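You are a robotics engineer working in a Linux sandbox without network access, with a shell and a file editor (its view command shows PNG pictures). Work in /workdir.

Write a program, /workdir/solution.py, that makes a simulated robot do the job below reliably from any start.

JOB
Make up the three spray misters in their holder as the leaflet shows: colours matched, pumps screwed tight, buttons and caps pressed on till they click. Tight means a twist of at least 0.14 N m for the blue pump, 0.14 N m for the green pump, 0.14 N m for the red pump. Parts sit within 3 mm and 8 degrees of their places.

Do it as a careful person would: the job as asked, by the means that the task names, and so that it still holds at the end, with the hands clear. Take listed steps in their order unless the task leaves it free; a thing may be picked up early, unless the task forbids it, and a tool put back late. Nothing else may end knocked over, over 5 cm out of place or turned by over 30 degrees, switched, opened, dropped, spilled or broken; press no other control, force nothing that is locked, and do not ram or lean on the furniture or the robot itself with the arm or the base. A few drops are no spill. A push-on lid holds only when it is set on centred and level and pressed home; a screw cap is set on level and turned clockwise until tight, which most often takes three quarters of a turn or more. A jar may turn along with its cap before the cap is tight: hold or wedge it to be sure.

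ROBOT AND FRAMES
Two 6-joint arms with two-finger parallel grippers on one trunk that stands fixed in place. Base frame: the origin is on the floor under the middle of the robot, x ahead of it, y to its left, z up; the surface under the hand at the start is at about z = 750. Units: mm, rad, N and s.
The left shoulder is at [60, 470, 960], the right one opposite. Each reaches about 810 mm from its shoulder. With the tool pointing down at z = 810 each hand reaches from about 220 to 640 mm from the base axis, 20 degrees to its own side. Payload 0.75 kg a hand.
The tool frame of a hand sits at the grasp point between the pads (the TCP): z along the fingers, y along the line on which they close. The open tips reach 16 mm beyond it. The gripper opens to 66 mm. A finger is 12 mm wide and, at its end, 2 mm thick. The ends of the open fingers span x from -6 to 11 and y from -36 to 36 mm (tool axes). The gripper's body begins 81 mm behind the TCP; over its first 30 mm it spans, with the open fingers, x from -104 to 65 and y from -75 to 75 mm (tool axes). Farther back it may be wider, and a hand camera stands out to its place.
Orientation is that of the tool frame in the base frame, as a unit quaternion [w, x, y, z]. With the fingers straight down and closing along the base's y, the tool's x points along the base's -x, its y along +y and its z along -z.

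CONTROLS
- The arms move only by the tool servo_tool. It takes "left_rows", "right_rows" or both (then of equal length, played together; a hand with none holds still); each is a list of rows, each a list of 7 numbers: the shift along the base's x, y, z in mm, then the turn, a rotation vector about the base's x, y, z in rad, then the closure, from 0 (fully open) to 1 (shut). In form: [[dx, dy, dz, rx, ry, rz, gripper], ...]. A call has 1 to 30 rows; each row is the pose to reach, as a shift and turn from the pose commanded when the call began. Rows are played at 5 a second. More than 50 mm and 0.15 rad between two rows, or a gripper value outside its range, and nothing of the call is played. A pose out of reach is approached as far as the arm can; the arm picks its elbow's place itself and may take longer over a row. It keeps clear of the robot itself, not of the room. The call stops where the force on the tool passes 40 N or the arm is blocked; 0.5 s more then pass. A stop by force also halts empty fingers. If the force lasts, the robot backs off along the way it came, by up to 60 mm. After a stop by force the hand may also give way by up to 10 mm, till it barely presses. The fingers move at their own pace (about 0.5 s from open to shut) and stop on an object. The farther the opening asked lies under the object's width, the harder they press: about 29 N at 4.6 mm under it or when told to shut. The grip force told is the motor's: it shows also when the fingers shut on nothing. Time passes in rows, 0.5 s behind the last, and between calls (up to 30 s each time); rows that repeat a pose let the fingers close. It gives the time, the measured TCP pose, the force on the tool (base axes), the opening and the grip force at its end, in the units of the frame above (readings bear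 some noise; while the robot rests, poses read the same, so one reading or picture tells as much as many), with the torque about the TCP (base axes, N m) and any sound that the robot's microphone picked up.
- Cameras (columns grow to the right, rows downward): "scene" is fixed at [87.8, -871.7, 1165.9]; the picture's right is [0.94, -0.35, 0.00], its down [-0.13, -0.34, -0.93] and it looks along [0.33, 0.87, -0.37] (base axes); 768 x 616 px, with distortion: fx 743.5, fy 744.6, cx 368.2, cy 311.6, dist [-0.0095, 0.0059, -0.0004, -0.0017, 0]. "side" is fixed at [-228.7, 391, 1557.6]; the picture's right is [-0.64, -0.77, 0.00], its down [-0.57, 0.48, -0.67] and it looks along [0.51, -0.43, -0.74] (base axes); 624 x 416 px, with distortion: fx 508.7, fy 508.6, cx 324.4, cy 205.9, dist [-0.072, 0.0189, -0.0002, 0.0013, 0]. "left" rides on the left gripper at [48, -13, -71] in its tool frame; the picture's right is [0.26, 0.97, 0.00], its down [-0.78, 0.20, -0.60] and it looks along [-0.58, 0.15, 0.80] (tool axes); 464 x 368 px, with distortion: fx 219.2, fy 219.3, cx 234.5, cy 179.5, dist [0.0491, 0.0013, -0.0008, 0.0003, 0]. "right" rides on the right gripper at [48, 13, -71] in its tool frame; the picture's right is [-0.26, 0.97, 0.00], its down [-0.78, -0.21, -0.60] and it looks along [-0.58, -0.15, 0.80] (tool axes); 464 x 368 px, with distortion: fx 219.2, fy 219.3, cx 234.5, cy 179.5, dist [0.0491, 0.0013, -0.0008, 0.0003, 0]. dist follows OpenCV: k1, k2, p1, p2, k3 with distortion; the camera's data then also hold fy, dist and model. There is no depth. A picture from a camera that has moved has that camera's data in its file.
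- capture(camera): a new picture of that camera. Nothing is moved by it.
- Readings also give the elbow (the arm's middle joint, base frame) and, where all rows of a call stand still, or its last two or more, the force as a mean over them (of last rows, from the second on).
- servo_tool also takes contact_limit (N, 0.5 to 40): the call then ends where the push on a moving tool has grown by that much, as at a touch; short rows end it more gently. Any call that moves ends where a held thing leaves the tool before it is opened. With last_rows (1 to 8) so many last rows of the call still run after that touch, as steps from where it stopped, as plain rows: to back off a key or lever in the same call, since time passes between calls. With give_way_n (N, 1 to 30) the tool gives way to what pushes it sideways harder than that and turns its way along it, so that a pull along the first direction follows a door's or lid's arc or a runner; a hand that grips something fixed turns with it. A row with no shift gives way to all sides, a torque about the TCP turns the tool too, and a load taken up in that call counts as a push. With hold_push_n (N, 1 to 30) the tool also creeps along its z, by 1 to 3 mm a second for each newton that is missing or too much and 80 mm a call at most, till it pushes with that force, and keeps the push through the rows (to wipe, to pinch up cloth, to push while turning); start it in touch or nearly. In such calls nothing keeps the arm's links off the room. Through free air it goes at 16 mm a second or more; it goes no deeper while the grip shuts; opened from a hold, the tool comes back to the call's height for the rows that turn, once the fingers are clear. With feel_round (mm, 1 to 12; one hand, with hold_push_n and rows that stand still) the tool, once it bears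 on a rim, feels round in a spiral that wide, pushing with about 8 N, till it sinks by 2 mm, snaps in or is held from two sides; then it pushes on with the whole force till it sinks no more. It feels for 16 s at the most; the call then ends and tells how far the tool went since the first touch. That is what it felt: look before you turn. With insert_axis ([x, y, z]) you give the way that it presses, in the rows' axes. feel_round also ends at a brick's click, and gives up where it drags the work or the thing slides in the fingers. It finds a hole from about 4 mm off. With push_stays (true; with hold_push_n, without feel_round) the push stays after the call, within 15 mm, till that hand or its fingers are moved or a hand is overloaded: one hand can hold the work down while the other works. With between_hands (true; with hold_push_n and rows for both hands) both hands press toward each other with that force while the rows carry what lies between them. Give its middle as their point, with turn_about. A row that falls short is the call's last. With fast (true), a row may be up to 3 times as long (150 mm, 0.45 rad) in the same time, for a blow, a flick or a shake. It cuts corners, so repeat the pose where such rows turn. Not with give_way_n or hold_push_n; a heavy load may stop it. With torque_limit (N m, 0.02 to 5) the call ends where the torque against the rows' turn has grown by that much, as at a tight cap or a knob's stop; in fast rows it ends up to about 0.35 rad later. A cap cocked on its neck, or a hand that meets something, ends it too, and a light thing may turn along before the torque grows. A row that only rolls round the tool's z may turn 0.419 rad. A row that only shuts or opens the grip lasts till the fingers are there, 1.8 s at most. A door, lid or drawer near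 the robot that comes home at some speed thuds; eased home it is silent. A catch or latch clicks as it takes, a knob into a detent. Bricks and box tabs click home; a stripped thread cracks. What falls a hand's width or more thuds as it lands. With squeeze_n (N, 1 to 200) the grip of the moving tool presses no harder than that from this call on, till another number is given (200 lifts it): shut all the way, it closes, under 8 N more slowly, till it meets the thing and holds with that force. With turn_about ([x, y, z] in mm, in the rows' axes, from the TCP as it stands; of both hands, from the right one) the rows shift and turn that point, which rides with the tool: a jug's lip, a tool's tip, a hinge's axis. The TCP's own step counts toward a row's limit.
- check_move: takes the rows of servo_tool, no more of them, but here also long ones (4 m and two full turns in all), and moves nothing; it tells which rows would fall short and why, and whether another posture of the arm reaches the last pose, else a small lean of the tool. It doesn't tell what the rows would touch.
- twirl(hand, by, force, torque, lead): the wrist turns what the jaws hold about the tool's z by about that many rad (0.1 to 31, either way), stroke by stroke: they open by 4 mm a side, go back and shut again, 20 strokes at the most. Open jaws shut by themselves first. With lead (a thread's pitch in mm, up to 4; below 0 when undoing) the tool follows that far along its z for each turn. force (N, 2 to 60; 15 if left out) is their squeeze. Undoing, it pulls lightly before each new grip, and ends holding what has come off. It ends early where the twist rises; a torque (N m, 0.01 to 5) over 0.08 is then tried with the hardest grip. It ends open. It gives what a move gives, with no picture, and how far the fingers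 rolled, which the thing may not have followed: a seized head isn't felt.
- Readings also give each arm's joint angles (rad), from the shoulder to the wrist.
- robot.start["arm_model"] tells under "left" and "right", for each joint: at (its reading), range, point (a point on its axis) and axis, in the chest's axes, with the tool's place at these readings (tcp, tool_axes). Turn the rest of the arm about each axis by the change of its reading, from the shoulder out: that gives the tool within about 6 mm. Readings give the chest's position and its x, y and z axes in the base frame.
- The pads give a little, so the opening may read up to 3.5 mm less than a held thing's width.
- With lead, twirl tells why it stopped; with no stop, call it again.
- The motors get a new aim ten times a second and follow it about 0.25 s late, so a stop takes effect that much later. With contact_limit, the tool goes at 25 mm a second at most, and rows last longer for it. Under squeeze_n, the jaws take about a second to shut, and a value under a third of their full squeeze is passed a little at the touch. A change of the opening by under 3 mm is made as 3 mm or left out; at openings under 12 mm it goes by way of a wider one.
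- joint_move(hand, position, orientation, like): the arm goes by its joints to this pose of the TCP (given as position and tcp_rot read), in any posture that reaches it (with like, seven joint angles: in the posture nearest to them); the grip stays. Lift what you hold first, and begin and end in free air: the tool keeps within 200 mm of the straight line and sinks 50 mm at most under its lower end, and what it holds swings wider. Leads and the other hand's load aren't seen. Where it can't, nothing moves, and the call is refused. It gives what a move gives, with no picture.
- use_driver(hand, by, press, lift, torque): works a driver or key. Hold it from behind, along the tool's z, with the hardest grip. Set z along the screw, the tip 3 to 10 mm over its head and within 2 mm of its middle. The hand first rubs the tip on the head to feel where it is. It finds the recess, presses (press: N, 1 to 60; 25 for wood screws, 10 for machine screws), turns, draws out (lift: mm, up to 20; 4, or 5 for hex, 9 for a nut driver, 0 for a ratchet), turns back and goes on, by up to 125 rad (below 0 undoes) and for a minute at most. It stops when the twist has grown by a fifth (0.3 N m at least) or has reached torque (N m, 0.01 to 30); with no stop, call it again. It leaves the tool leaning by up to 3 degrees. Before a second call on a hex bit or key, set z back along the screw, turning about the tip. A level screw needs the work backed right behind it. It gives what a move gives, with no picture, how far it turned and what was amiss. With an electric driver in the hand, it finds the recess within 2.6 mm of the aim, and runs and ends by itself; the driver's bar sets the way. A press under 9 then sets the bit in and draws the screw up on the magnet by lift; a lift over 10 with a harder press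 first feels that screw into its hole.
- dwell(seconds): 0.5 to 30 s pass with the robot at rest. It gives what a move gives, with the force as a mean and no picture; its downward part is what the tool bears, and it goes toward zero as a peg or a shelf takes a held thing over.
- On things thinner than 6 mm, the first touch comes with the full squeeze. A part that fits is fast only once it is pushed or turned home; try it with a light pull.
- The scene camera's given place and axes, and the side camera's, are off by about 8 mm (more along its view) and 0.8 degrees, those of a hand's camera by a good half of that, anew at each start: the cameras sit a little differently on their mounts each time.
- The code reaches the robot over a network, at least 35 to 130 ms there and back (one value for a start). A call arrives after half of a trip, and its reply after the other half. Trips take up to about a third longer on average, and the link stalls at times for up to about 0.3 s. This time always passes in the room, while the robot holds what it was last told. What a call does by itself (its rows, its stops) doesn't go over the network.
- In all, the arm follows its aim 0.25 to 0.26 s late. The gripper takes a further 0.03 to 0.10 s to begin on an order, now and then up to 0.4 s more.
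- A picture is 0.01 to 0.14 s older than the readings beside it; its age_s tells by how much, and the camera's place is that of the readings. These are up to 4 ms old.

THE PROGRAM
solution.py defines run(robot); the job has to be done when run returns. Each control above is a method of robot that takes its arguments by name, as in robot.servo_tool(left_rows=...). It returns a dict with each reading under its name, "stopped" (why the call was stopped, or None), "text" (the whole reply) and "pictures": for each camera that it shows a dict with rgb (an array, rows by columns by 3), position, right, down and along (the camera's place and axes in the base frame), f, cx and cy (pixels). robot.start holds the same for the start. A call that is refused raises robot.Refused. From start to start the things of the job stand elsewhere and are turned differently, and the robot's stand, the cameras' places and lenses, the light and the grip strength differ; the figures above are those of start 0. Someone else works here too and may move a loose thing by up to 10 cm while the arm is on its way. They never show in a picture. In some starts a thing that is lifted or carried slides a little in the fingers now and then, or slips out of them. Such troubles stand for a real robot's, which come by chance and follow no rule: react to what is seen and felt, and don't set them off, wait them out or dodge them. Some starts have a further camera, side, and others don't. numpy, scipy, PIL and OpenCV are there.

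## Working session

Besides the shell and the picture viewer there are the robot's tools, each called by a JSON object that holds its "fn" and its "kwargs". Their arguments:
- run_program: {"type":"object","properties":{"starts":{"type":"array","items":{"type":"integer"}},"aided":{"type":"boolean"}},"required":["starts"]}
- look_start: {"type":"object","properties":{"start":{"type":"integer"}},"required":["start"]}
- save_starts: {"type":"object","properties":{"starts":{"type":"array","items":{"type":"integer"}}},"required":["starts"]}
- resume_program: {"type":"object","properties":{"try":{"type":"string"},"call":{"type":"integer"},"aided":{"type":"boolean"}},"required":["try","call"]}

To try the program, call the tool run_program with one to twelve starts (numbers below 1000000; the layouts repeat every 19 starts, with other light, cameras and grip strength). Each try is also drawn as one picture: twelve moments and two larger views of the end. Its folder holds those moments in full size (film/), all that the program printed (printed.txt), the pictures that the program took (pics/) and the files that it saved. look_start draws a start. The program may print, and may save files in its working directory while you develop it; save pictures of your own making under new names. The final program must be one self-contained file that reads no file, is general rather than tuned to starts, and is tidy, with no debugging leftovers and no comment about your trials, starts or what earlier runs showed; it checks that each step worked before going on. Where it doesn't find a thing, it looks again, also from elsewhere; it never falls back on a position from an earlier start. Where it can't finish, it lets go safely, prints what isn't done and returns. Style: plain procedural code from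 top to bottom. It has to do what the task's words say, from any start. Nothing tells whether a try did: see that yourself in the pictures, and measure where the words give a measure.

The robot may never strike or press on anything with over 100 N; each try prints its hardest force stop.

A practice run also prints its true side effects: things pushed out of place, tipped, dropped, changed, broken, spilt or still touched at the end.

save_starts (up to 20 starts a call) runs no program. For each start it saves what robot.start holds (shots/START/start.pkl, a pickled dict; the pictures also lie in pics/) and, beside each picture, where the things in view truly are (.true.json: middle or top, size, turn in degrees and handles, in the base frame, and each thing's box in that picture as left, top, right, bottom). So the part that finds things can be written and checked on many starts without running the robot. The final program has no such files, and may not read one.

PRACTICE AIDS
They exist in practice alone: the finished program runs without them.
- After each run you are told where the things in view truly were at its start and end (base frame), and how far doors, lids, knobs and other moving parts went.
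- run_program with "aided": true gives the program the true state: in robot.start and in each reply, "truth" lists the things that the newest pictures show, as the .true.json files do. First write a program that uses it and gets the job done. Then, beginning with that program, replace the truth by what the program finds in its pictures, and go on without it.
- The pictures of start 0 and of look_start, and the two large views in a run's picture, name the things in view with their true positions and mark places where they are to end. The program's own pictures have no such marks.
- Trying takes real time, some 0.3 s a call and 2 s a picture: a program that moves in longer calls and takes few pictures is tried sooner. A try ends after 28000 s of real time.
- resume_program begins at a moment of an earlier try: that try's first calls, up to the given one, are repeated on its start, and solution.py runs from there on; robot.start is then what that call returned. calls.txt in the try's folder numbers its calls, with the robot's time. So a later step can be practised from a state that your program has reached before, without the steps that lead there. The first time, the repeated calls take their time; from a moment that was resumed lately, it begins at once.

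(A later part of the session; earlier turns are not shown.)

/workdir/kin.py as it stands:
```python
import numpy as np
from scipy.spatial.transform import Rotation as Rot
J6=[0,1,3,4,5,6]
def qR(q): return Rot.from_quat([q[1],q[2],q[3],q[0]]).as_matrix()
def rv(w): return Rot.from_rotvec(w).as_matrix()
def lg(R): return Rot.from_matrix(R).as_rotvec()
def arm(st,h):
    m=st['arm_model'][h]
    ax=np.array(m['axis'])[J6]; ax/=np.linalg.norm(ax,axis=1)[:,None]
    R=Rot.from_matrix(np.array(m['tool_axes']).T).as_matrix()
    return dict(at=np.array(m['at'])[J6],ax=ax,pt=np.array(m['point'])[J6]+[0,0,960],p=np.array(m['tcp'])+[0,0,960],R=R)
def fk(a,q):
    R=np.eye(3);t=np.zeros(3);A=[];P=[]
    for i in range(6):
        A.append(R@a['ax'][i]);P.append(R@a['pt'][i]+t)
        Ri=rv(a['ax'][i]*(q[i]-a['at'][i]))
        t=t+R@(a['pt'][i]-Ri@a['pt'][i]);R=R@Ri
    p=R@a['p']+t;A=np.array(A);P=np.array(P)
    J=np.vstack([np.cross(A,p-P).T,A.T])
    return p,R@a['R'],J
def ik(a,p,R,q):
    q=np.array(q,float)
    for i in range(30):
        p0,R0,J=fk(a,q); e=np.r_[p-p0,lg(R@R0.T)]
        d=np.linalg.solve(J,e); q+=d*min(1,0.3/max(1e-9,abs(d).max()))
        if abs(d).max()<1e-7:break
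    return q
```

```bash
cd /workdir; (cat kin.py; cat <<'E'
import pickle
def run(robot):
    log=[];st=robot.start;h='right';a=arm(st,h)
    S=dict(qc=a['at'].copy(),o=st)
    def meas(o): return ik(a,np.array(o[h+'_position']),qR(o[h+'_tcp_rot']),np.array(o[h+'_joint angles'])[J6])
    def go(q,tag,g=1,hold=0,**kw):
        p0,R0,_=fk(a,S['qc']);n=int(abs(q-S['qc']).max()/0.05)+1;rows=[]
        for k in range(1,n+1):
            p,R,_=fk(a,S['qc']+(q-S['qc'])*k/n);rows.append(list(p-p0)+list(lg(R@R0.T))+[g])
        o=robot.servo_tool(right_rows=(rows+rows[-1:]*hold)[:30],**kw);S['qc']=q.copy();S['o']=o
        log.append((tag,q.copy(),meas(o),o));return o
    D=rv([0,np.pi,0])
    for p,R in (([300,-350,950],D),([340,-50,900],D),([420,20,900],rv([0,0,0.93])@rv([0,-.6,0])@D)):
        q0=ik(a,np.array(p,float),R,S['qc']);go(q0,'move',hold=2)
        q=q0.copy();sg=np.array([1,1,1,1,1,1.])
        for s in [6]*4+[-4]*14+[4]*14+[-1.5]*0:
            q=q+s*1e-3*sg;go(q,'wave')
    go(ik(a,np.array([334,-25,950.]),D,S['qc']),'move')
    H=st['truth'] if isinstance(st['truth'],list) else st['truth']['things']
    c=[t for t in H if t['name']=='bottle holder'][0];an=np.radians(c['yaw']);p=np.array(c['centre'])+50*np.array([np.cos(an),np.sin(an),0])*np.sign(-np.sin(an));p[2]=830
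    go(ik(a,p,D,S['qc']),'move')
    for k in range(14):
        p[2]-=5;o=go(ik(a,p,D,S['qc']),'down',hold=2)
        if o['stopped']:print(o['stopped']);break
    p[2]=810;go(ik(a,p,D,S['qc']),'up',hold=2)
    for f in (5,10,20,28):
        o=robot.servo_tool(right_rows=[[0,0,0,0,0,0,1]]*20,hold_push_n=f);log.append(('push%d'%f,S['qc'],meas(o),o));print(o['text'][:0],[l for l in o['text'].split('\n') if not l.startswith(('left','right','chest'))])
        o=robot.servo_tool(right_rows=[[0,0,0,0,0,0,1]]*3);log.append(('after',S['qc'],meas(o),o))
    o=robot.servo_tool(right_rows=[[0,0,20,0,0,0,1]]*3);log.append(('up20',S['qc'],meas(o),o))
    o=robot.servo_tool(right_rows=[[0,0,-40,0,0,0,1]],contact_limit=5);log.append(('cl5',S['qc'],meas(o),o));print([l for l in o['text'].split('\n') if not l.startswith(('left','right','chest'))])
    o=robot.servo_tool(right_rows=[[0,0,0,0,0,0,1]]*3);log.append(('after',S['qc'],meas(o),o))
    o=robot.servo_tool(right_rows=[[0,0,40,0,0,0,1]]*3);log.append(('up40',S['qc'],meas(o),o))
    pickle.dump((log,a),open('log.pkl','wb'))
E
) > solution.py
cat > an2.py <<'E'
import pickle,sys
from kin import *
np.set_printoptions(precision=1,suppress=True,linewidth=200)
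for f in sys.argv[1:]:
    L,a=pickle.load(open(f+'/log.pkl','rb'));print(f)
    W=[e for e in L if e[0]=='wave']
    for k in range(3):
        d=np.array([e[1]-e[2] for e in W[32*k:32*k+32]])*1000
        if f==sys.argv[1] and k==1: print(d.T)
        print('  half',(d[-3:].mean(0)-d[15:18].mean(0))/2,'bias',(d[-3:].mean(0)+d[15:18].mean(0))/2)
    if f==sys.argv[1]:
      for t,qc,q,o in L:
        if t not in('wave','move'):
            p,R,J=fk(a,q);print(t,o['t'],fk(a,qc)[0],o['right_position'],o['right_ft_force'],(qc-q)*1000,np.degrees(lg(R@rv([0,np.pi,0]))),o['stopped'])
      print(J[:3])
E
```

```text
(no output)
```

{"fn": "run_program", "kwargs": {"starts": [0,19], "aided": true}}

```text
start 0: the program ran to its end; ended at 138 s after 124 calls; force stops 1, the hardest at 44 N; side effects: none; picture: runs/005_start0/film.png
truly, at the start (base frame, mm): bottle holder middle [334.0, -25.0, 767.0], turned -71.0 degrees; blue bottle middle [417.0, 226.0, 814.0], turned -85.0 degrees; blue neck ring middle [322.0, 308.0, 758.0], turned -93.0 degrees; dip tube middle [437.0, -297.0, 818.0], turned -89.0 degrees; green bottle middle [426.0, 378.0, 814.0], turned -99.0 degrees; green neck ring middle [318.0, 238.0, 758.0], turned -93.0 degrees; dip tube middle [439.0, -357.0, 818.0], turned -89.0 degrees; red bottle middle [422.0, 302.0, 814.0], turned -90.0 degrees; red neck ring middle [326.0, 378.0, 758.0], turned -93.0 degrees; dip tube middle [440.0, -417.0, 818.0], turned -89.0 degrees; blue pump middle [382.0, -289.0, 772.0], turned -89.0 degrees; spray button middle [334.0, -290.0, 761.0], turned -89.0 degrees; dust cap middle [290.0, -313.0, 769.0], turned -89.0 degrees; green pump middle [385.0, -428.0, 772.0], turned -89.0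 degrees; spray button middle [335.0, -350.0, 761.0], turned -89.0 degrees; dust cap middle [292.0, -373.0, 769.0], turned -89.0 degrees
truly, at the end (base frame, mm): bottle holder middle [334.0, -25.0, 767.0], turned -71.0 degrees; blue bottle middle [417.0, 226.0, 814.0], turned -85.0 degrees; blue neck ring middle [322.0, 308.0, 758.0], turned -93.0 degrees; dip tube middle [437.0, -297.0, 818.0], turned -89.0 degrees; green bottle middle [426.0, 378.0, 814.0], turned -99.0 degrees; green neck ring middle [318.0, 238.0, 758.0], turned -93.0 degrees; dip tube middle [439.0, -357.0, 818.0], turned -89.0 degrees; red bottle middle [422.0, 302.0, 814.0], turned -90.0 degrees; red neck ring middle [326.0, 378.0, 758.0], turned -93.0 degrees; dip tube middle [440.0, -417.0, 818.0], turned -89.0 degrees; blue pump middle [382.0, -289.0, 772.0], turned -89.0 degrees; spray button middle [334.0, -290.0, 761.0], turned -89.0 degrees; dust cap middle [290.0, -313.0, 769.0], turned -89.0 degrees; green pump middle [385.0, -428.0, 772.0], turned -89.0 degrees; spray button middle [335.0, -350.0, 761.0], turned -89.0 degrees; dust cap middle [292.0, -373.0, 769.0], turned -89.0 degrees
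stopped in row 3 (right hand): the force on the tool passed its limit at 44 N (the readings are from after the stop); the commanded pose is now the measured one
 ['t: 115.3', 'stops so far: 1, the hardest at 44 N']
 ['t: 121.0', 'stops so far: 1, the hardest at 44 N']
 ['t: 126.8', 'stops so far: 1, the hardest at 44 N']
 ['t: 132.5', 'stops so far: 1, the hardest at 44 N']
['t: 136.1', 'stops so far: 1, the hardest at 44 N', "stopped in row 1 (right hand): the force on the tool changed by as much as was asked; the commanded pose now lies on the row's line, as far along as the tool got"]

start 19: the program ran to its end; ended at 139 s after 125 calls; force stops 1, the hardest at 47 N; side effects: none; picture: runs/005_start19/film.png
truly, at the start (base frame, mm): bottle holder middle [334.0, -25.0, 767.0], turned -71.0 degrees; blue bottle middle [417.0, 227.0, 814.0], turned -85.0 degrees; blue neck ring middle [322.0, 308.0, 758.0], turned -93.0 degrees; dip tube middle [437.0, -297.0, 818.0], turned -89.0 degrees; green bottle middle [426.0, 378.0, 814.0], turned -99.0 degrees; green neck ring middle [318.0, 238.0, 758.0], turned -93.0 degrees; dip tube middle [439.0, -357.0, 818.0], turned -89.0 degrees; red bottle middle [421.0, 302.0, 814.0], turned -90.0 degrees; red neck ring middle [326.0, 378.0, 758.0], turned -93.0 degrees; dip tube middle [440.0, -417.0, 818.0], turned -89.0 degrees; blue pump middle [382.0, -288.0, 772.0], turned -89.0 degrees; spray button middle [334.0, -290.0, 761.0], turned -89.0 degrees; dust cap middle [291.0, -313.0, 769.0], turned -89.0 degrees; green pump middle [386.0, -428.0, 772.0], turned -89.0 degrees; spray button middle [336.0, -350.0, 761.0], turned -89.0 degrees; dust cap middle [292.0, -373.0, 769.0],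 turned -89.0 degrees
truly, at the end (base frame, mm): bottle holder middle [334.0, -25.0, 767.0], turned -71.0 degrees; blue bottle middle [417.0, 227.0, 814.0], turned -85.0 degrees; blue neck ring middle [322.0, 308.0, 758.0], turned -93.0 degrees; dip tube middle [437.0, -297.0, 818.0], turned -89.0 degrees; green bottle middle [426.0, 378.0, 814.0], turned -99.0 degrees; green neck ring middle [318.0, 238.0, 758.0], turned -93.0 degrees; dip tube middle [439.0, -357.0, 818.0], turned -89.0 degrees; red bottle middle [421.0, 302.0, 814.0], turned -90.0 degrees; red neck ring middle [326.0, 378.0, 758.0], turned -93.0 degrees; dip tube middle [440.0, -417.0, 818.0], turned -89.0 degrees; blue pump middle [382.0, -288.0, 772.0], turned -89.0 degrees; spray button middle [334.0, -290.0, 761.0], turned -89.0 degrees; dust cap middle [291.0, -313.0, 769.0], turned -89.0 degrees; green pump middle [386.0, -428.0, 772.0], turned -89.0 degrees; spray button middle [336.0, -350.0, 761.0], turned -89.0 degrees; dust cap middle [292.0, -373.0, 769.0], turned -89.0 degrees
stopped in row 3 (right hand): the force on the tool passed its limit at 47 N (the readings are from after the stop); the commanded pose is now the measured one
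 ['t: 115.7', 'stops so far: 1, the hardest at 47 N']
 ['t: 121.4', 'stops so far: 1, the hardest at 47 N']
 ['t: 127.2', 'stops so far: 1, the hardest at 47 N']
 ['t: 133.0', 'stops so far: 1, the hardest at 47 N']
['t: 136.6', 'stops so far: 1, the hardest at 47 N', "stopped in row 1 (right hand): the force on the tool changed by as much as was asked; the commanded pose now lies on the row's line, as far along as the tool got"]
```

```bash
cd /workdir; python3 an2.py runs/005_start0 runs/005_start19; cat runs/005_start0/printed.txt | cut -c1-400
```

```text
runs/005_start0
  half [-0.1 10.3  3.6  2.   4.7 -3.5] bias [ 2.5 13.9 -4.5 -6.5 -9.7  4.6]
[[  3.6   1.    0.6   1.   -3.5  -3.7  -4.5  -1.7  -2.6  -3.2  -2.8  -5.2  -5.3  -2.8  -2.8  -3.    0.4  -1.3   1.6   2.1   3.6   2.5   0.4   3.4   2.    3.    0.1   2.2   2.1   1.8  -0.1   2.9]
 [ 17.4  18.6  21.   17.8  11.6   8.    5.5   0.1  -2.3  -7.3 -11.  -14.1 -14.7 -13.8 -15.7 -13.2 -13.5 -13.7  -8.5  -5.1   0.8   4.6   8.1  11.2  17.3  17.4  21.7  14.4  19.4  18.3  16.4  15.7]
 [-21.8 -20.5 -27.2 -23.8 -24.6 -29.  -26.  -20.7 -28.4 -22.1 -22.6 -26.1 -30.2 -28.4 -29.8 -30.1 -27.6 -24.7 -21.7 -15.9 -14.9 -15.9 -12.1 -22.3 -24.6 -20.3 -25.1 -20.2 -27.5 -22.6 -23.2 -16.4]
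 [  3.7   4.2   5.1   4.6   4.6  -0.7   3.2   0.1   2.    2.8   0.    4.1   0.7  -1.8  -3.6   1.1  -3.1  -5.7   4.7   2.    0.5   3.8   3.5   0.3   5.    1.1   5.2   5.    6.5   2.2   6.8   3.6]
 [ 18.5  16.4  16.6  13.9   6.8   8.9  10.6   1.5  12.7   7.2  12.2   9.6  12.3  13.2   8.5  10.   13.2   7.   12.6  10.7   9.4  12.9   9.8  14.4  18.1  15.6  20.9   8.8  19.2  17.5  16.1  10.4]
 [  6.3  -2.9   0.2   4.4  -1.2   1.   -2.   -1.5  -4.   -4.   -3.9  -8.6  -8.8  -4.7  -5.3  -3.8  -2.3  -4.3  -3.1  -0.7   2.3   1.3   2.4   5.2   5.5  -1.3  -4.3  -1.   -0.4   1.6  -0.4   2.5]]
  half [ 1.4 15.1  3.4  3.4  2.3  2.4] bias [  0.1   1.7 -24.1   0.8  12.4  -1.1]
  half [ 2.7 18.1  2.   5.7  2.1 -1.5] bias [  6.   -5.8 -16.7 -37.    3.1  37.2]
down 98.6 [350.3 -72.3 825. ] [346.1, -73.8, 826.6] [-0.2, -0.6, 1.6] [ -5.6  19.  -29.1   1.5  18.5  -0.3] [ 0.3 -0.3  0.3] None
down 99.8 [350.3 -72.3 820. ] [346.5, -73.7, 822.9] [-0.4, -0.2, 1.1] [ -5.5  19.2 -24.7   2.9  12.3  -0.9] [ 0.2 -0.3  0.3] None
down 100.9 [350.3 -72.3 815. ] [346.8, -73.2, 819.0] [-0.4, -0.2, 1.5] [ -5.2  20.2 -22.6   1.5  10.8   0.1] [ 0.3 -0.3  0.3] None
down 102.1 [350.3 -72.3 810. ] [346.8, -72.9, 813.0] [-0.2, 0.2, 2.4] [ -5.5  17.8 -22.1   1.5  12.7  -0.3] [ 0.3 -0.3  0.3] None
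down 103.4 [350.3 -72.3 805. ] [346.3, -73.7, 807.7] [-0.5, 0.0, 1.4] [ -5.9  19.1 -25.9   2.9  13.5  -1.4] [ 0.2 -0.3  0.3] None
down 104.6 [350.3 -72.3 800. ] [346.5, -73.7, 804.2] [-0.8, -0.8, 2.0] [ -4.6  23.3 -28.2   0.2  14.9   1.3] [ 0.5 -0.3  0.3] None
down 105.8 [350.3 -72.3 795. ] [346.3, -73.9, 801.9] [-3.5, -3.9, 10.9] [ -5.2  28.1 -26.9   1.6   7.2   0. ] [ 0.3 -0.3  0.3] None
down 107.0 [350.3 -72.3 790. ] [346.4, -73.8, 801.8] [-5.8, -7.3, 20.8] [ -5.1  36.7 -24.3   1.6  -4.    0.1] [ 0.3 -0.3  0.3] None
down 108.1 [350.3 -72.3 785. ] [346.5, -73.7, 801.7] [-7.5, -10.2, 27.6] [ -4.6  46.4 -23.8   0.2 -12.6   1.3] [ 0.5 -0.3  0.3] None
down 109.3 [350.3 -72.3 780. ] [347.0, -75.0, 802.2] [-1.2, -2.4, 0.1] [ -3.3  58.8 -26.    3.5 -23.2   0.8] [ 0.3 -0.5  0.3] stopped in row 3 (right hand): the force on the tool passed its limit at 44 N (the readings are from after the stop); the commanded pose is now the measured one
up 110.7 [350.3 -72.3 810. ] [345.4, -76.9, 822.1] [0.7, 1.9, -3.3] [ -2.6  36.1 -21.4   0.4 -21.9   1.2] [-0.3  0.2  0.2] None
push5 115.3 [350.3 -72.3 810. ] [349.4, -71.1, 802.0] [-0.4, -1.3, 3.5] [ -2.8   0.6 -32.4  -0.2  59.    7.3] [ 1.3 -0.9  0.6] None
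after 116.5 [350.3 -72.3 810. ] [349.4, -71.1, 802.0] [-1.3, -0.7, 3.7] [ -2.8   0.6 -32.4  -0.2  59.    7.3] [ 1.3 -0.9  0.6] None
push10 121.0 [350.3 -72.3 810. ] [349.5, -71.0, 801.9] [-3.4, -3.5, 12.6] [ -2.8  -0.  -31.7  -0.2  58.9   7.4] [ 1.3 -0.9  0.6] None
after 122.2 [350.3 -72.3 810. ] [349.5, -71.0, 801.9] [-3.2, -3.4, 12.3] [ -2.8  -0.  -31.7  -0.2  58.9   7.4] [ 1.3 -0.9  0.6] None
push20 126.8 [350.3 -72.3 810. ] [349.6, -70.8, 801.9] [-5.2, -7.7, 21.0] [ -3.5   0.  -31.8   1.8  60.1   5.6] [ 1.3 -1.   0.6] None
after 128.0 [350.3 -72.3 810. ] [349.6, -70.8, 801.9] [-5.6, -7.6, 20.8] [ -3.5   0.  -31.8   1.8  60.1   5.6] [ 1.3 -1.   0.6] None
push28 132.5 [350.3 -72.3 810. ] [349.7, -70.6, 801.8] [-9.1, -12.6, 28.5] [ -3.1   0.1 -32.4   0.3  62.3   8.8] [ 1.4 -1.   0.7] None
after 133.7 [350.3 -72.3 810. ] [349.6, -70.4, 802.0] [-8.8, -11.5, 28.4] [ -3.5   0.2 -31.7   0.4  61.5   8.4] [ 1.4 -1.   0.7] None
up20 134.9 [350.3 -72.3 810. ] [348.3, -72.0, 802.0] [-0.6, -1.4, -0.1] [ -3.   -0.2 -30.7  -1.6  49.8   3.9] [ 0.9 -0.6  0.3] None
cl5 136.1 [350.3 -72.3 810. ] [347.8, -72.4, 802.1] [-1.5, -1.8, 0.2] [ -3.7  -0.8 -29.2  -0.7  44.4   2.7] [ 0.7 -0.5  0.3] stopped in row 1 (right hand): the force on the tool changed by as much as was asked; the commanded pose now lies on the row's line, as far along as the tool got
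after 137.2 [350.3 -72.3 810. ] [347.8, -72.4, 802.1] [-1.2, 0.4, -0.4] [ -3.7  -0.8 -29.2  -0.7  44.4   2.7] [ 0.7 -0.5  0.3] None
up40 138.4 [350.3 -72.3 810. ] [345.7, -75.7, 831.4] [1.8, -0.1, -3.6] [ -3.4  46.1  -4.7  -0.1 -51.4   2.6] [-0.5  0.3  0.3] None
[[-394.3  -75.5 -198.4 -144.3 -117.3   -0. ]
 [ 285.7 -104.1 -273.8  104.6 -161.7   -0.1]
 [   0.  -486.9 -264.2    0.1    2.     0. ]]
runs/005_start19
  half [ 0.1 11.6  3.9  3.3  3.1 -0.8] bias [  8.4  16.1  -3.7  -8.3 -10.   12.2]
  half [ 2.9 15.2  2.6  3.5  3.5  3.1] bias [ -1.5   4.  -19.9   1.6  11.5  -2.9]
  half [ 2.3 19.3  0.1  7.7  5.6 -3.4] bias [  6.5  -5.4 -13.3 -36.8  -1.4  36.5]
stopped in row 3 (right hand): the force on the tool passed its limit at 44 N (the readings are from after the stop); the commanded pose is now the measured one
 ['t: 115.3', 'stops so far: 1, the hardest at 44 N']
 ['t: 121.0', 'stops so far: 1, the hardest at 44 N']
 ['t: 126.8', 'stops so far: 1, the hardest at 44 N']
 ['t: 132.5', 'stops so far: 1, the hardest at 44 N']
['t: 136.1', 'stops so far: 1, the hardest at 44 N', "stopped in row 1 (right hand): the force on the tool changed by as much as was asked; the commanded pose now lies on the row's line, as far along as the tool got"]
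```

```bash
cd /workdir; ls; cat vis.py; cat kin.py
```

```text
an1.py
an2.py
ba.py
ba0.pkl
ba1.pkl
ba2.py
ba3.py
e0.py
ffit.pkl
ffit.py
ke.py
ke2.py
kin.py
mont.py
ov.py
pics
runs
shots
solution.py
start0
tr.py
v
vis.py
vis0.py
import numpy as np, cv2
from scipy.spatial.transform import Rotation

G = dict(pw=50., pd=40., py=5., px=100., lw=72., ld=20., ly=-34., hw=310., hd=100., hh=34.,
         ringR=17.6, ringr=12.4, ringh=7.4, pumpR=14.7, pumph=18., colR=10., colh=26.6, stemR=2., stemh=37.,
         butR=7., buth=15., capR=12., caph=29.5, flR=11.5, flh=115., flr=6., fl0=112.5, tbR=8., tb0=95., tuR=2.5,
         bw=48., bd=38., br=7., s0=7.5, s1=80., neck0=94., neckR=12., neckr=9., neckh=120.)
RED, GREEN, BLUE, GREY = 0, 1, 2, 3
UP = np.array([0., 0., 1.])

def rot(w): return Rotation.from_rotvec(w).as_matrix()
def rotvec(R): return Rotation.from_matrix(R).as_rotvec()
def pose(p=(0, 0, 0), R=np.eye(3)):
    T = np.eye(4); T[:3, :3] = R; T[:3, 3] = p
    return T
def inv(T): return pose(-T[:3, :3].T @ T[:3, 3], T[:3, :3].T)
def apply(T, P): return np.asarray(P, float) @ T[:3, :3].T + T[:3, 3]
def nudged(T, d): return pose(T[:3, 3] + d[:3], rot(d[3:]) @ T[:3, :3])
def between(A, B): return np.r_[B[:3, 3] - A[:3, 3], rotvec(B[:3, :3] @ A[:3, :3].T)]
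def unit(v): return v / np.maximum(np.linalg.norm(v, axis=-1, keepdims=True), 1e-12)

def pixels(lens, c):
    z = np.maximum(c[..., 2], 1.)
    x, y = np.clip(c[..., 0] / z, -2, 2), np.clip(c[..., 1] / z, -2, 2)
    k1, k2, p1, p2, k3 = lens['dist']
    r2 = x * x + y * y
    d = 1 + r2 * (k1 + r2 * (k2 + r2 * k3))
    return np.stack([lens['f'] * (x * d + 2 * p1 * x * y + p2 * (r2 + 2 * x * x)) + lens['cx'],
                     lens['fy'] * (y * d + p1 * (r2 + 2 * y * y) + 2 * p2 * x * y) + lens['cy']], -1)

def channels(rgb):
    im = rgb.astype(np.float32)
    small = cv2.blur(im, (5, 5))[::4, ::4].reshape(-1, 3)
    low = small.min(1)
    white = np.median(small[low >= np.percentile(low, 90)], 0)
    im = im * (200 / white).astype(np.float32)
    grey = im.mean(2, keepdims=True)
    return cv2.GaussianBlur(np.concatenate([1.5 * (im - grey), grey], 2), (0, 0), 0.7)

def segment(a, b, out, ch, step=4., w=1., trim=1.5):
    a, b = np.array(a, float), np.array(b, float)
    L = np.linalg.norm(b - a); t = (b - a) / L
    n = max(2, int(round(L / step)))
    E = np.zeros((n, 11))
    E[:, :3] = np.linspace(a + t * trim, b - t * trim, n); E[:, 3:6] = t; E[:, 6:9] = out; E[:, 9] = ch; E[:, 10] = w
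    return E

def rectangle(x, y, w, d, z, sign, ch, step=4., wt=1.):
    c = [np.array([x + sx * w / 2, y + sy * d / 2, z]) for sx, sy in ((-1, -1), (1, -1), (1, 1), (-1, 1))]
    return [segment(c[k], c[(k + 1) % 4], sign * np.cross(unit(c[(k + 1) % 4] - c[k]), UP), ch, step, wt, 2.5) for k in range(4)]

def arc(r, z, ang, sign, ch, w=1.):
    o = np.stack([np.cos(ang), np.sin(ang), 0 * ang], 1)
    return np.c_[r * o + z * UP, np.cross(UP, o), sign * o, np.full(len(o), ch), np.full(len(o), w)]

def cylinder(eye, r, z0, z1, ch, n=24, foot=1., top=1., crease=0., sides=1.):
    a0 = np.arctan2(eye[1], eye[0])
    half = np.arccos(min(1, r / max(np.hypot(eye[0], eye[1]), 1e-6)))
    ang = (np.arange(n) + .5) / n * 2 * np.pi - np.pi
    near = np.abs(ang) < half
    E = []
    if top: E.append(arc(r, z1, a0 + ang[~near], 1, ch, top))
    if foot: E.append(arc(r, z0, a0 + ang[near], 1, ch, foot))
    if crease: E.append(arc(r, z1, a0 + ang[near], 1, GREY, crease))
    if half > 0.3 and sides and z1 - z0 > 4:
        for a in (a0 - half, a0 + half):
            o = np.array([np.cos(a), np.sin(a), 0])
            E.append(segment(r * o + z0 * UP, r * o + z1 * UP, o, ch, max(3., (z1 - z0) / 12), sides))
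    return E

def outline(thing, eye, g=G):
    kind, c = thing['kind'], thing.get('colour')
    full = np.arange(24) / 24 * 2 * np.pi + np.arctan2(eye[1], eye[0])
    if kind == 'holder':
        E = []
        for col, k in ((BLUE, -1), (GREEN, 0), (RED, 1)):
            E += rectangle(k * g['px'], g['py'], g['pw'], g['pd'], g['hh'], -1, GREY)
            E += rectangle(k * g['px'], g['ly'], g['lw'], g['ld'], g['hh'], 1, col)
        for e in rectangle(0, 0, g['hw'], g['hd'], g['hh'], -1, GREY, 6.):
            if (e[0, :3] - eye) @ e[0, 6:9] < 0: E.append(e)
    elif kind == 'ring':
        E = cylinder(eye, g['ringR'], 0, g['ringh'], c, 32) + [arc(g['ringr'], z, full, -1, c) for z in (0, g['ringh'])]
        far = np.cos(full - full[0]) * np.hypot(eye[0], eye[1]) < g['ringr']
        E[-2], E[-1] = E[-2][far], E[-1][~far]
    elif kind == 'pump':
        E = cylinder(eye, g['pumpR'], 0, g['pumph'], c, 32) + cylinder(eye, g['colR'], g['pumph'], g['colh'], c, foot=0) \
            + cylinder(eye, g['stemR'], g['colh'], g['stemh'], GREY, 8, foot=0, top=.5, sides=.5)
    elif kind == 'button':
        E = cylinder(eye, g['butR'], 0, g['buth'], GREY)
    elif kind == 'cap':
        E = cylinder(eye, g['capR'], 0, g['caph'], GREY, crease=1.)
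    elif kind == 'tube':
        E = cylinder(eye, g['flR'], g['fl0'], g['flh'], GREY, foot=0, top=.5, crease=.5) + [arc(g['flr'], g['flh'], full, -1, GREY)] \
            + cylinder(eye, g['tbR'], g['tb0'], g['fl0'], GREY, foot=0, top=0, sides=.5)
    elif kind == 'bottle':
        E = [arc(g['neckr'], g['neckh'], full, -1, GREY)] + cylinder(eye, g['neckR'], g['neck0'], g['neckh'], GREY, foot=0, top=.3, sides=0)
        x, y, r = g['bw'] / 2 - g['br'], g['bd'] / 2 - g['br'], g['br']
        for sx, sy in ((1, 1), (-1, 1), (-1, -1), (1, -1)):
            mid = np.array([sx * x, sy * y, 0.]); d = eye - mid
            for s in (-1, 1):
                a = np.arctan2(d[1], d[0]) + s * np.arccos(min(1, r / max(np.hypot(d[0], d[1]), 1e-6)))
                o = np.array([np.cos(a), np.sin(a), 0])
                if o[0] * sx > 0 and o[1] * sy > 0:
                    E.append(segment(mid + r * o + g['s0'] * UP, mid + r * o + g['s1'] * UP, o, c, 6., 1., 5.))
        for o, e, hw, hl in (((1, 0, 0), (0, 1, 0), x + r, y), ((0, 1, 0), (1, 0, 0), y + r, x)):
            for s in (-1, 1):
                o_, e_ = s * np.array(o, float), np.array(e, float)
                if eye @ o_ > hw + 8:
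                    for z, v in ((g['s0'], -1), (g['s1'], 1)):
                        E.append(segment(o_ * hw - e_ * hl + z * UP, o_ * hw + e_ * hl + z * UP, v * UP, c, 3., 1., 0.))
    return np.vstack(E)

def solids(kind, g=G):
    """(half x, half y or None for round, z0, z1)"""
    return dict(holder=[(155, 50, 0, 33.5)], ring=[], pump=[(g['pumpR'], None, 0, g['pumph']), (g['colR'], None, g['pumph'], g['colh']), (g['stemR'], None, g['colh'], g['stemh'])],
        button=[(g['butR'], None, 0, g['buth'])], cap=[(g['capR'], None, 0, g['caph'])], tube=[(g['flR'], None, g['fl0'], g['flh']), (g['tbR'], None, g['tb0'], g['fl0'])],
        bottle=[(24, 19, 0, 86), (12, None, 86, 120)], rack=[(85, 12, 0, 95)])[kind]

def blocked(solid, eye, P, grow):
    hx, hy, z0, z1 = solid
    d = P - eye
    d = np.where(np.abs(d) < 1e-9, 1e-9, d)
    def slab(k, lo, hi):
        a, b = (lo - grow - eye[k]) / d[:, k], (hi + grow - eye[k]) / d[:, k]
        return np.minimum(a, b), np.maximum(a, b)
    spans = [slab(2, z0, z1)]
    if hy is None:
        a = d[:, 0] ** 2 + d[:, 1] ** 2; b = d[:, :2] @ eye[:2]; c = eye[:2] @ eye[:2] - (hx + grow) ** 2
        root = np.sqrt(np.maximum(b * b - a * c, 0))
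        spans.append(((-b - root) / a, (-b + root) / a))
    else:
        spans += [slab(0, -hx, hx), slab(1, -hy, hy)]
    t0 = np.max([s[0] for s in spans], 0); t1 = np.min([s[1] for s in spans], 0)
    return (t0 < t1) & (t1 > 0) & (t0 < 1)

FA, FB = np.array([7.98, .75, 16.8]), np.array([-1.92, .4, 15.8])
FD1, FD2 = np.array([.197, .45, -1]), np.array([-.35, .094, -1])
def finger_mask(lens, mount, gap, shape):
    m = np.zeros(shape, np.uint8)
    for s in (-1, 1):
        P = np.vstack([np.linspace(FA + FD1 * 60, FA, 8), np.linspace(FB, FB + FD2 * 90, 10)]) + [0, gap / 2, 0]
        u = pixels(lens, apply(inv(mount), P * [1, s, 1]))
        far = u[0] + unit(u[0] - u[1]) * 400
        cv2.fillPoly(m, [np.round(np.vstack([u, [[u[-1, 0], 900], [far[0], 900], far]])).astype(np.int32)], 1)
    return cv2.dilate(m, np.ones((7, 7), np.uint8))

def visible(view, thing, E, others):
    T = thing['T']; W = apply(T, E[:, :3]); eye = view['T'][:3, 3]
    c = apply(inv(view['T']), W); u = pixels(view['lens'], c)
    h, w = view['mask'].shape
    ok = (c[:, 2] > 20) & (u[:, 0] > 3) & (u[:, 0] < w - 4) & (u[:, 1] > 3) & (u[:, 1] < h - 4)
    ok[ok] = view['mask'][u[ok, 1].astype(int), u[ok, 0].astype(int)] == 0
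    if not ok.any(): return ok
    for o in others:
        if o is thing and o['kind'] == 'bottle' or np.linalg.norm(o['T'][:2, 3] - T[:2, 3]) > 260: continue
        back = inv(o['T']); e, P = apply(back, eye), apply(back, W)
        for s in solids(o['kind']):
            ok &= ~blocked(s, e, P, -0.4 if o is thing or o['kind'] == 'holder' else 1.)
    return ok

def in_picture(view, T, E):
    A = inv(view['T']) @ T
    c = apply(A, E[:, :3]); u = pixels(view['lens'], c)
    D = np.stack([pixels(view['lens'], c + e * .01) - u for e in np.eye(3)], -1) / .01
    t = unit(np.einsum('nij,nj->ni', D, E[:, 3:6] @ A[:3, :3].T))
    n = np.c_[t[:, 1], -t[:, 0]]
    grad = np.einsum('ni,nij->nj', n, D)
    s = np.sign(np.einsum('nj,nj->n', grad, E[:, 6:9] @ A[:3, :3].T))[:, None]
    return u, n * s, (grad * s) @ view['T'][:3, :3].T

def sample(im, q):
    q = q.astype(np.float32)
    return cv2.remap(im, q[..., 0], q[..., 1], cv2.INTER_LINEAR, borderMode=cv2.BORDER_REPLICATE)

def find_edges(view, u, n, ch, reach):
    s = np.arange(-reach - 1.5, reach + 1.51, .5)
    k = np.arange(len(u)); t = np.c_[-n[:, 1], n[:, 0]]
    q = u[:, None] + n[:, None] * s[None, :, None]
    prof = sum(sample(view['im'], q + t[:, None] * a)[k, :, ch.astype(int)] for a in (-1, 0, 1)) / 3
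    d = (prof[:, :-4] - prof[:, 4:]) / 2
    peak = (d[:, 1:-1] >= d[:, :-2]) & (d[:, 1:-1] > d[:, 2:])
    score = np.where(peak, np.sqrt(np.maximum(d[:, 1:-1], 0)), 0) * np.exp(-.5 * (s[3:-3] / reach) ** 2)
    i = score.argmax(1) + 1
    a, b, c = d[k, i - 1], d[k, i], d[k, i + 1]
    off = s[2:-2][i] + .25 * (a - c) / np.minimum(a - 2 * b + c, -1e-6)
    good = (score.max(1) > 0) & (b > 2)
    return np.where(good, off, 0), np.where(good, b * b / (b * b + 25), 0)

def best_shift(view, u, n, ch, reach):
    im = cv2.GaussianBlur(view['im'], (0, 0), 1.5)
    gx, gy = cv2.Sobel(im, cv2.CV_32F, 1, 0) / 8, cv2.Sobel(im, cv2.CV_32F, 0, 1) / 8
    gx[view['mask'] > 0] = 0; gy[view['mask'] > 0] = 0
    s = np.arange(-reach, reach + 1, 2.); S = np.stack(np.meshgrid(s, s), -1).reshape(-1, 2)
    q = u[:, None] + S[None]; k = np.arange(len(u)); c = ch.astype(int)
    d = -(sample(gx, q)[k, :, c] * n[:, :1] + sample(gy, q)[k, :, c] * n[:, 1:])
    sc = np.tanh(d / 8).mean(0)
    return S[sc.argmax()], sc.max()
import numpy as np
from scipy.spatial.transform import Rotation as Rot
J6=[0,1,3,4,5,6]
def qR(q): return Rot.from_quat([q[1],q[2],q[3],q[0]]).as_matrix()
def rv(w): return Rot.from_rotvec(w).as_matrix()
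def lg(R): return Rot.from_matrix(R).as_rotvec()
def arm(st,h):
    m=st['arm_model'][h]
    ax=np.array(m['axis'])[J6]; ax/=np.linalg.norm(ax,axis=1)[:,None]
    R=Rot.from_matrix(np.array(m['tool_axes']).T).as_matrix()
    return dict(at=np.array(m['at'])[J6],ax=ax,pt=np.array(m['point'])[J6]+[0,0,960],p=np.array(m['tcp'])+[0,0,960],R=R)
def fk(a,q):
    R=np.eye(3);t=np.zeros(3);A=[];P=[]
    for i in range(6):
        A.append(R@a['ax'][i]);P.append(R@a['pt'][i]+t)
        Ri=rv(a['ax'][i]*(q[i]-a['at'][i]))
        t=t+R@(a['pt'][i]-Ri@a['pt'][i]);R=R@Ri
    p=R@a['p']+t;A=np.array(A);P=np.array(P)
    J=np.vstack([np.cross(A,p-P).T,A.T])
    return p,R@a['R'],J
def ik(a,p,R,q):
    q=np.array(q,float)
    for i in range(30):
        p0,R0,J=fk(a,q); e=np.r_[p-p0,lg(R@R0.T)]
        d=np.linalg.solve(J,e); q+=d*min(1,0.3/max(1e-9,abs(d).max()))
        if abs(d).max()<1e-7:break
    return q
```

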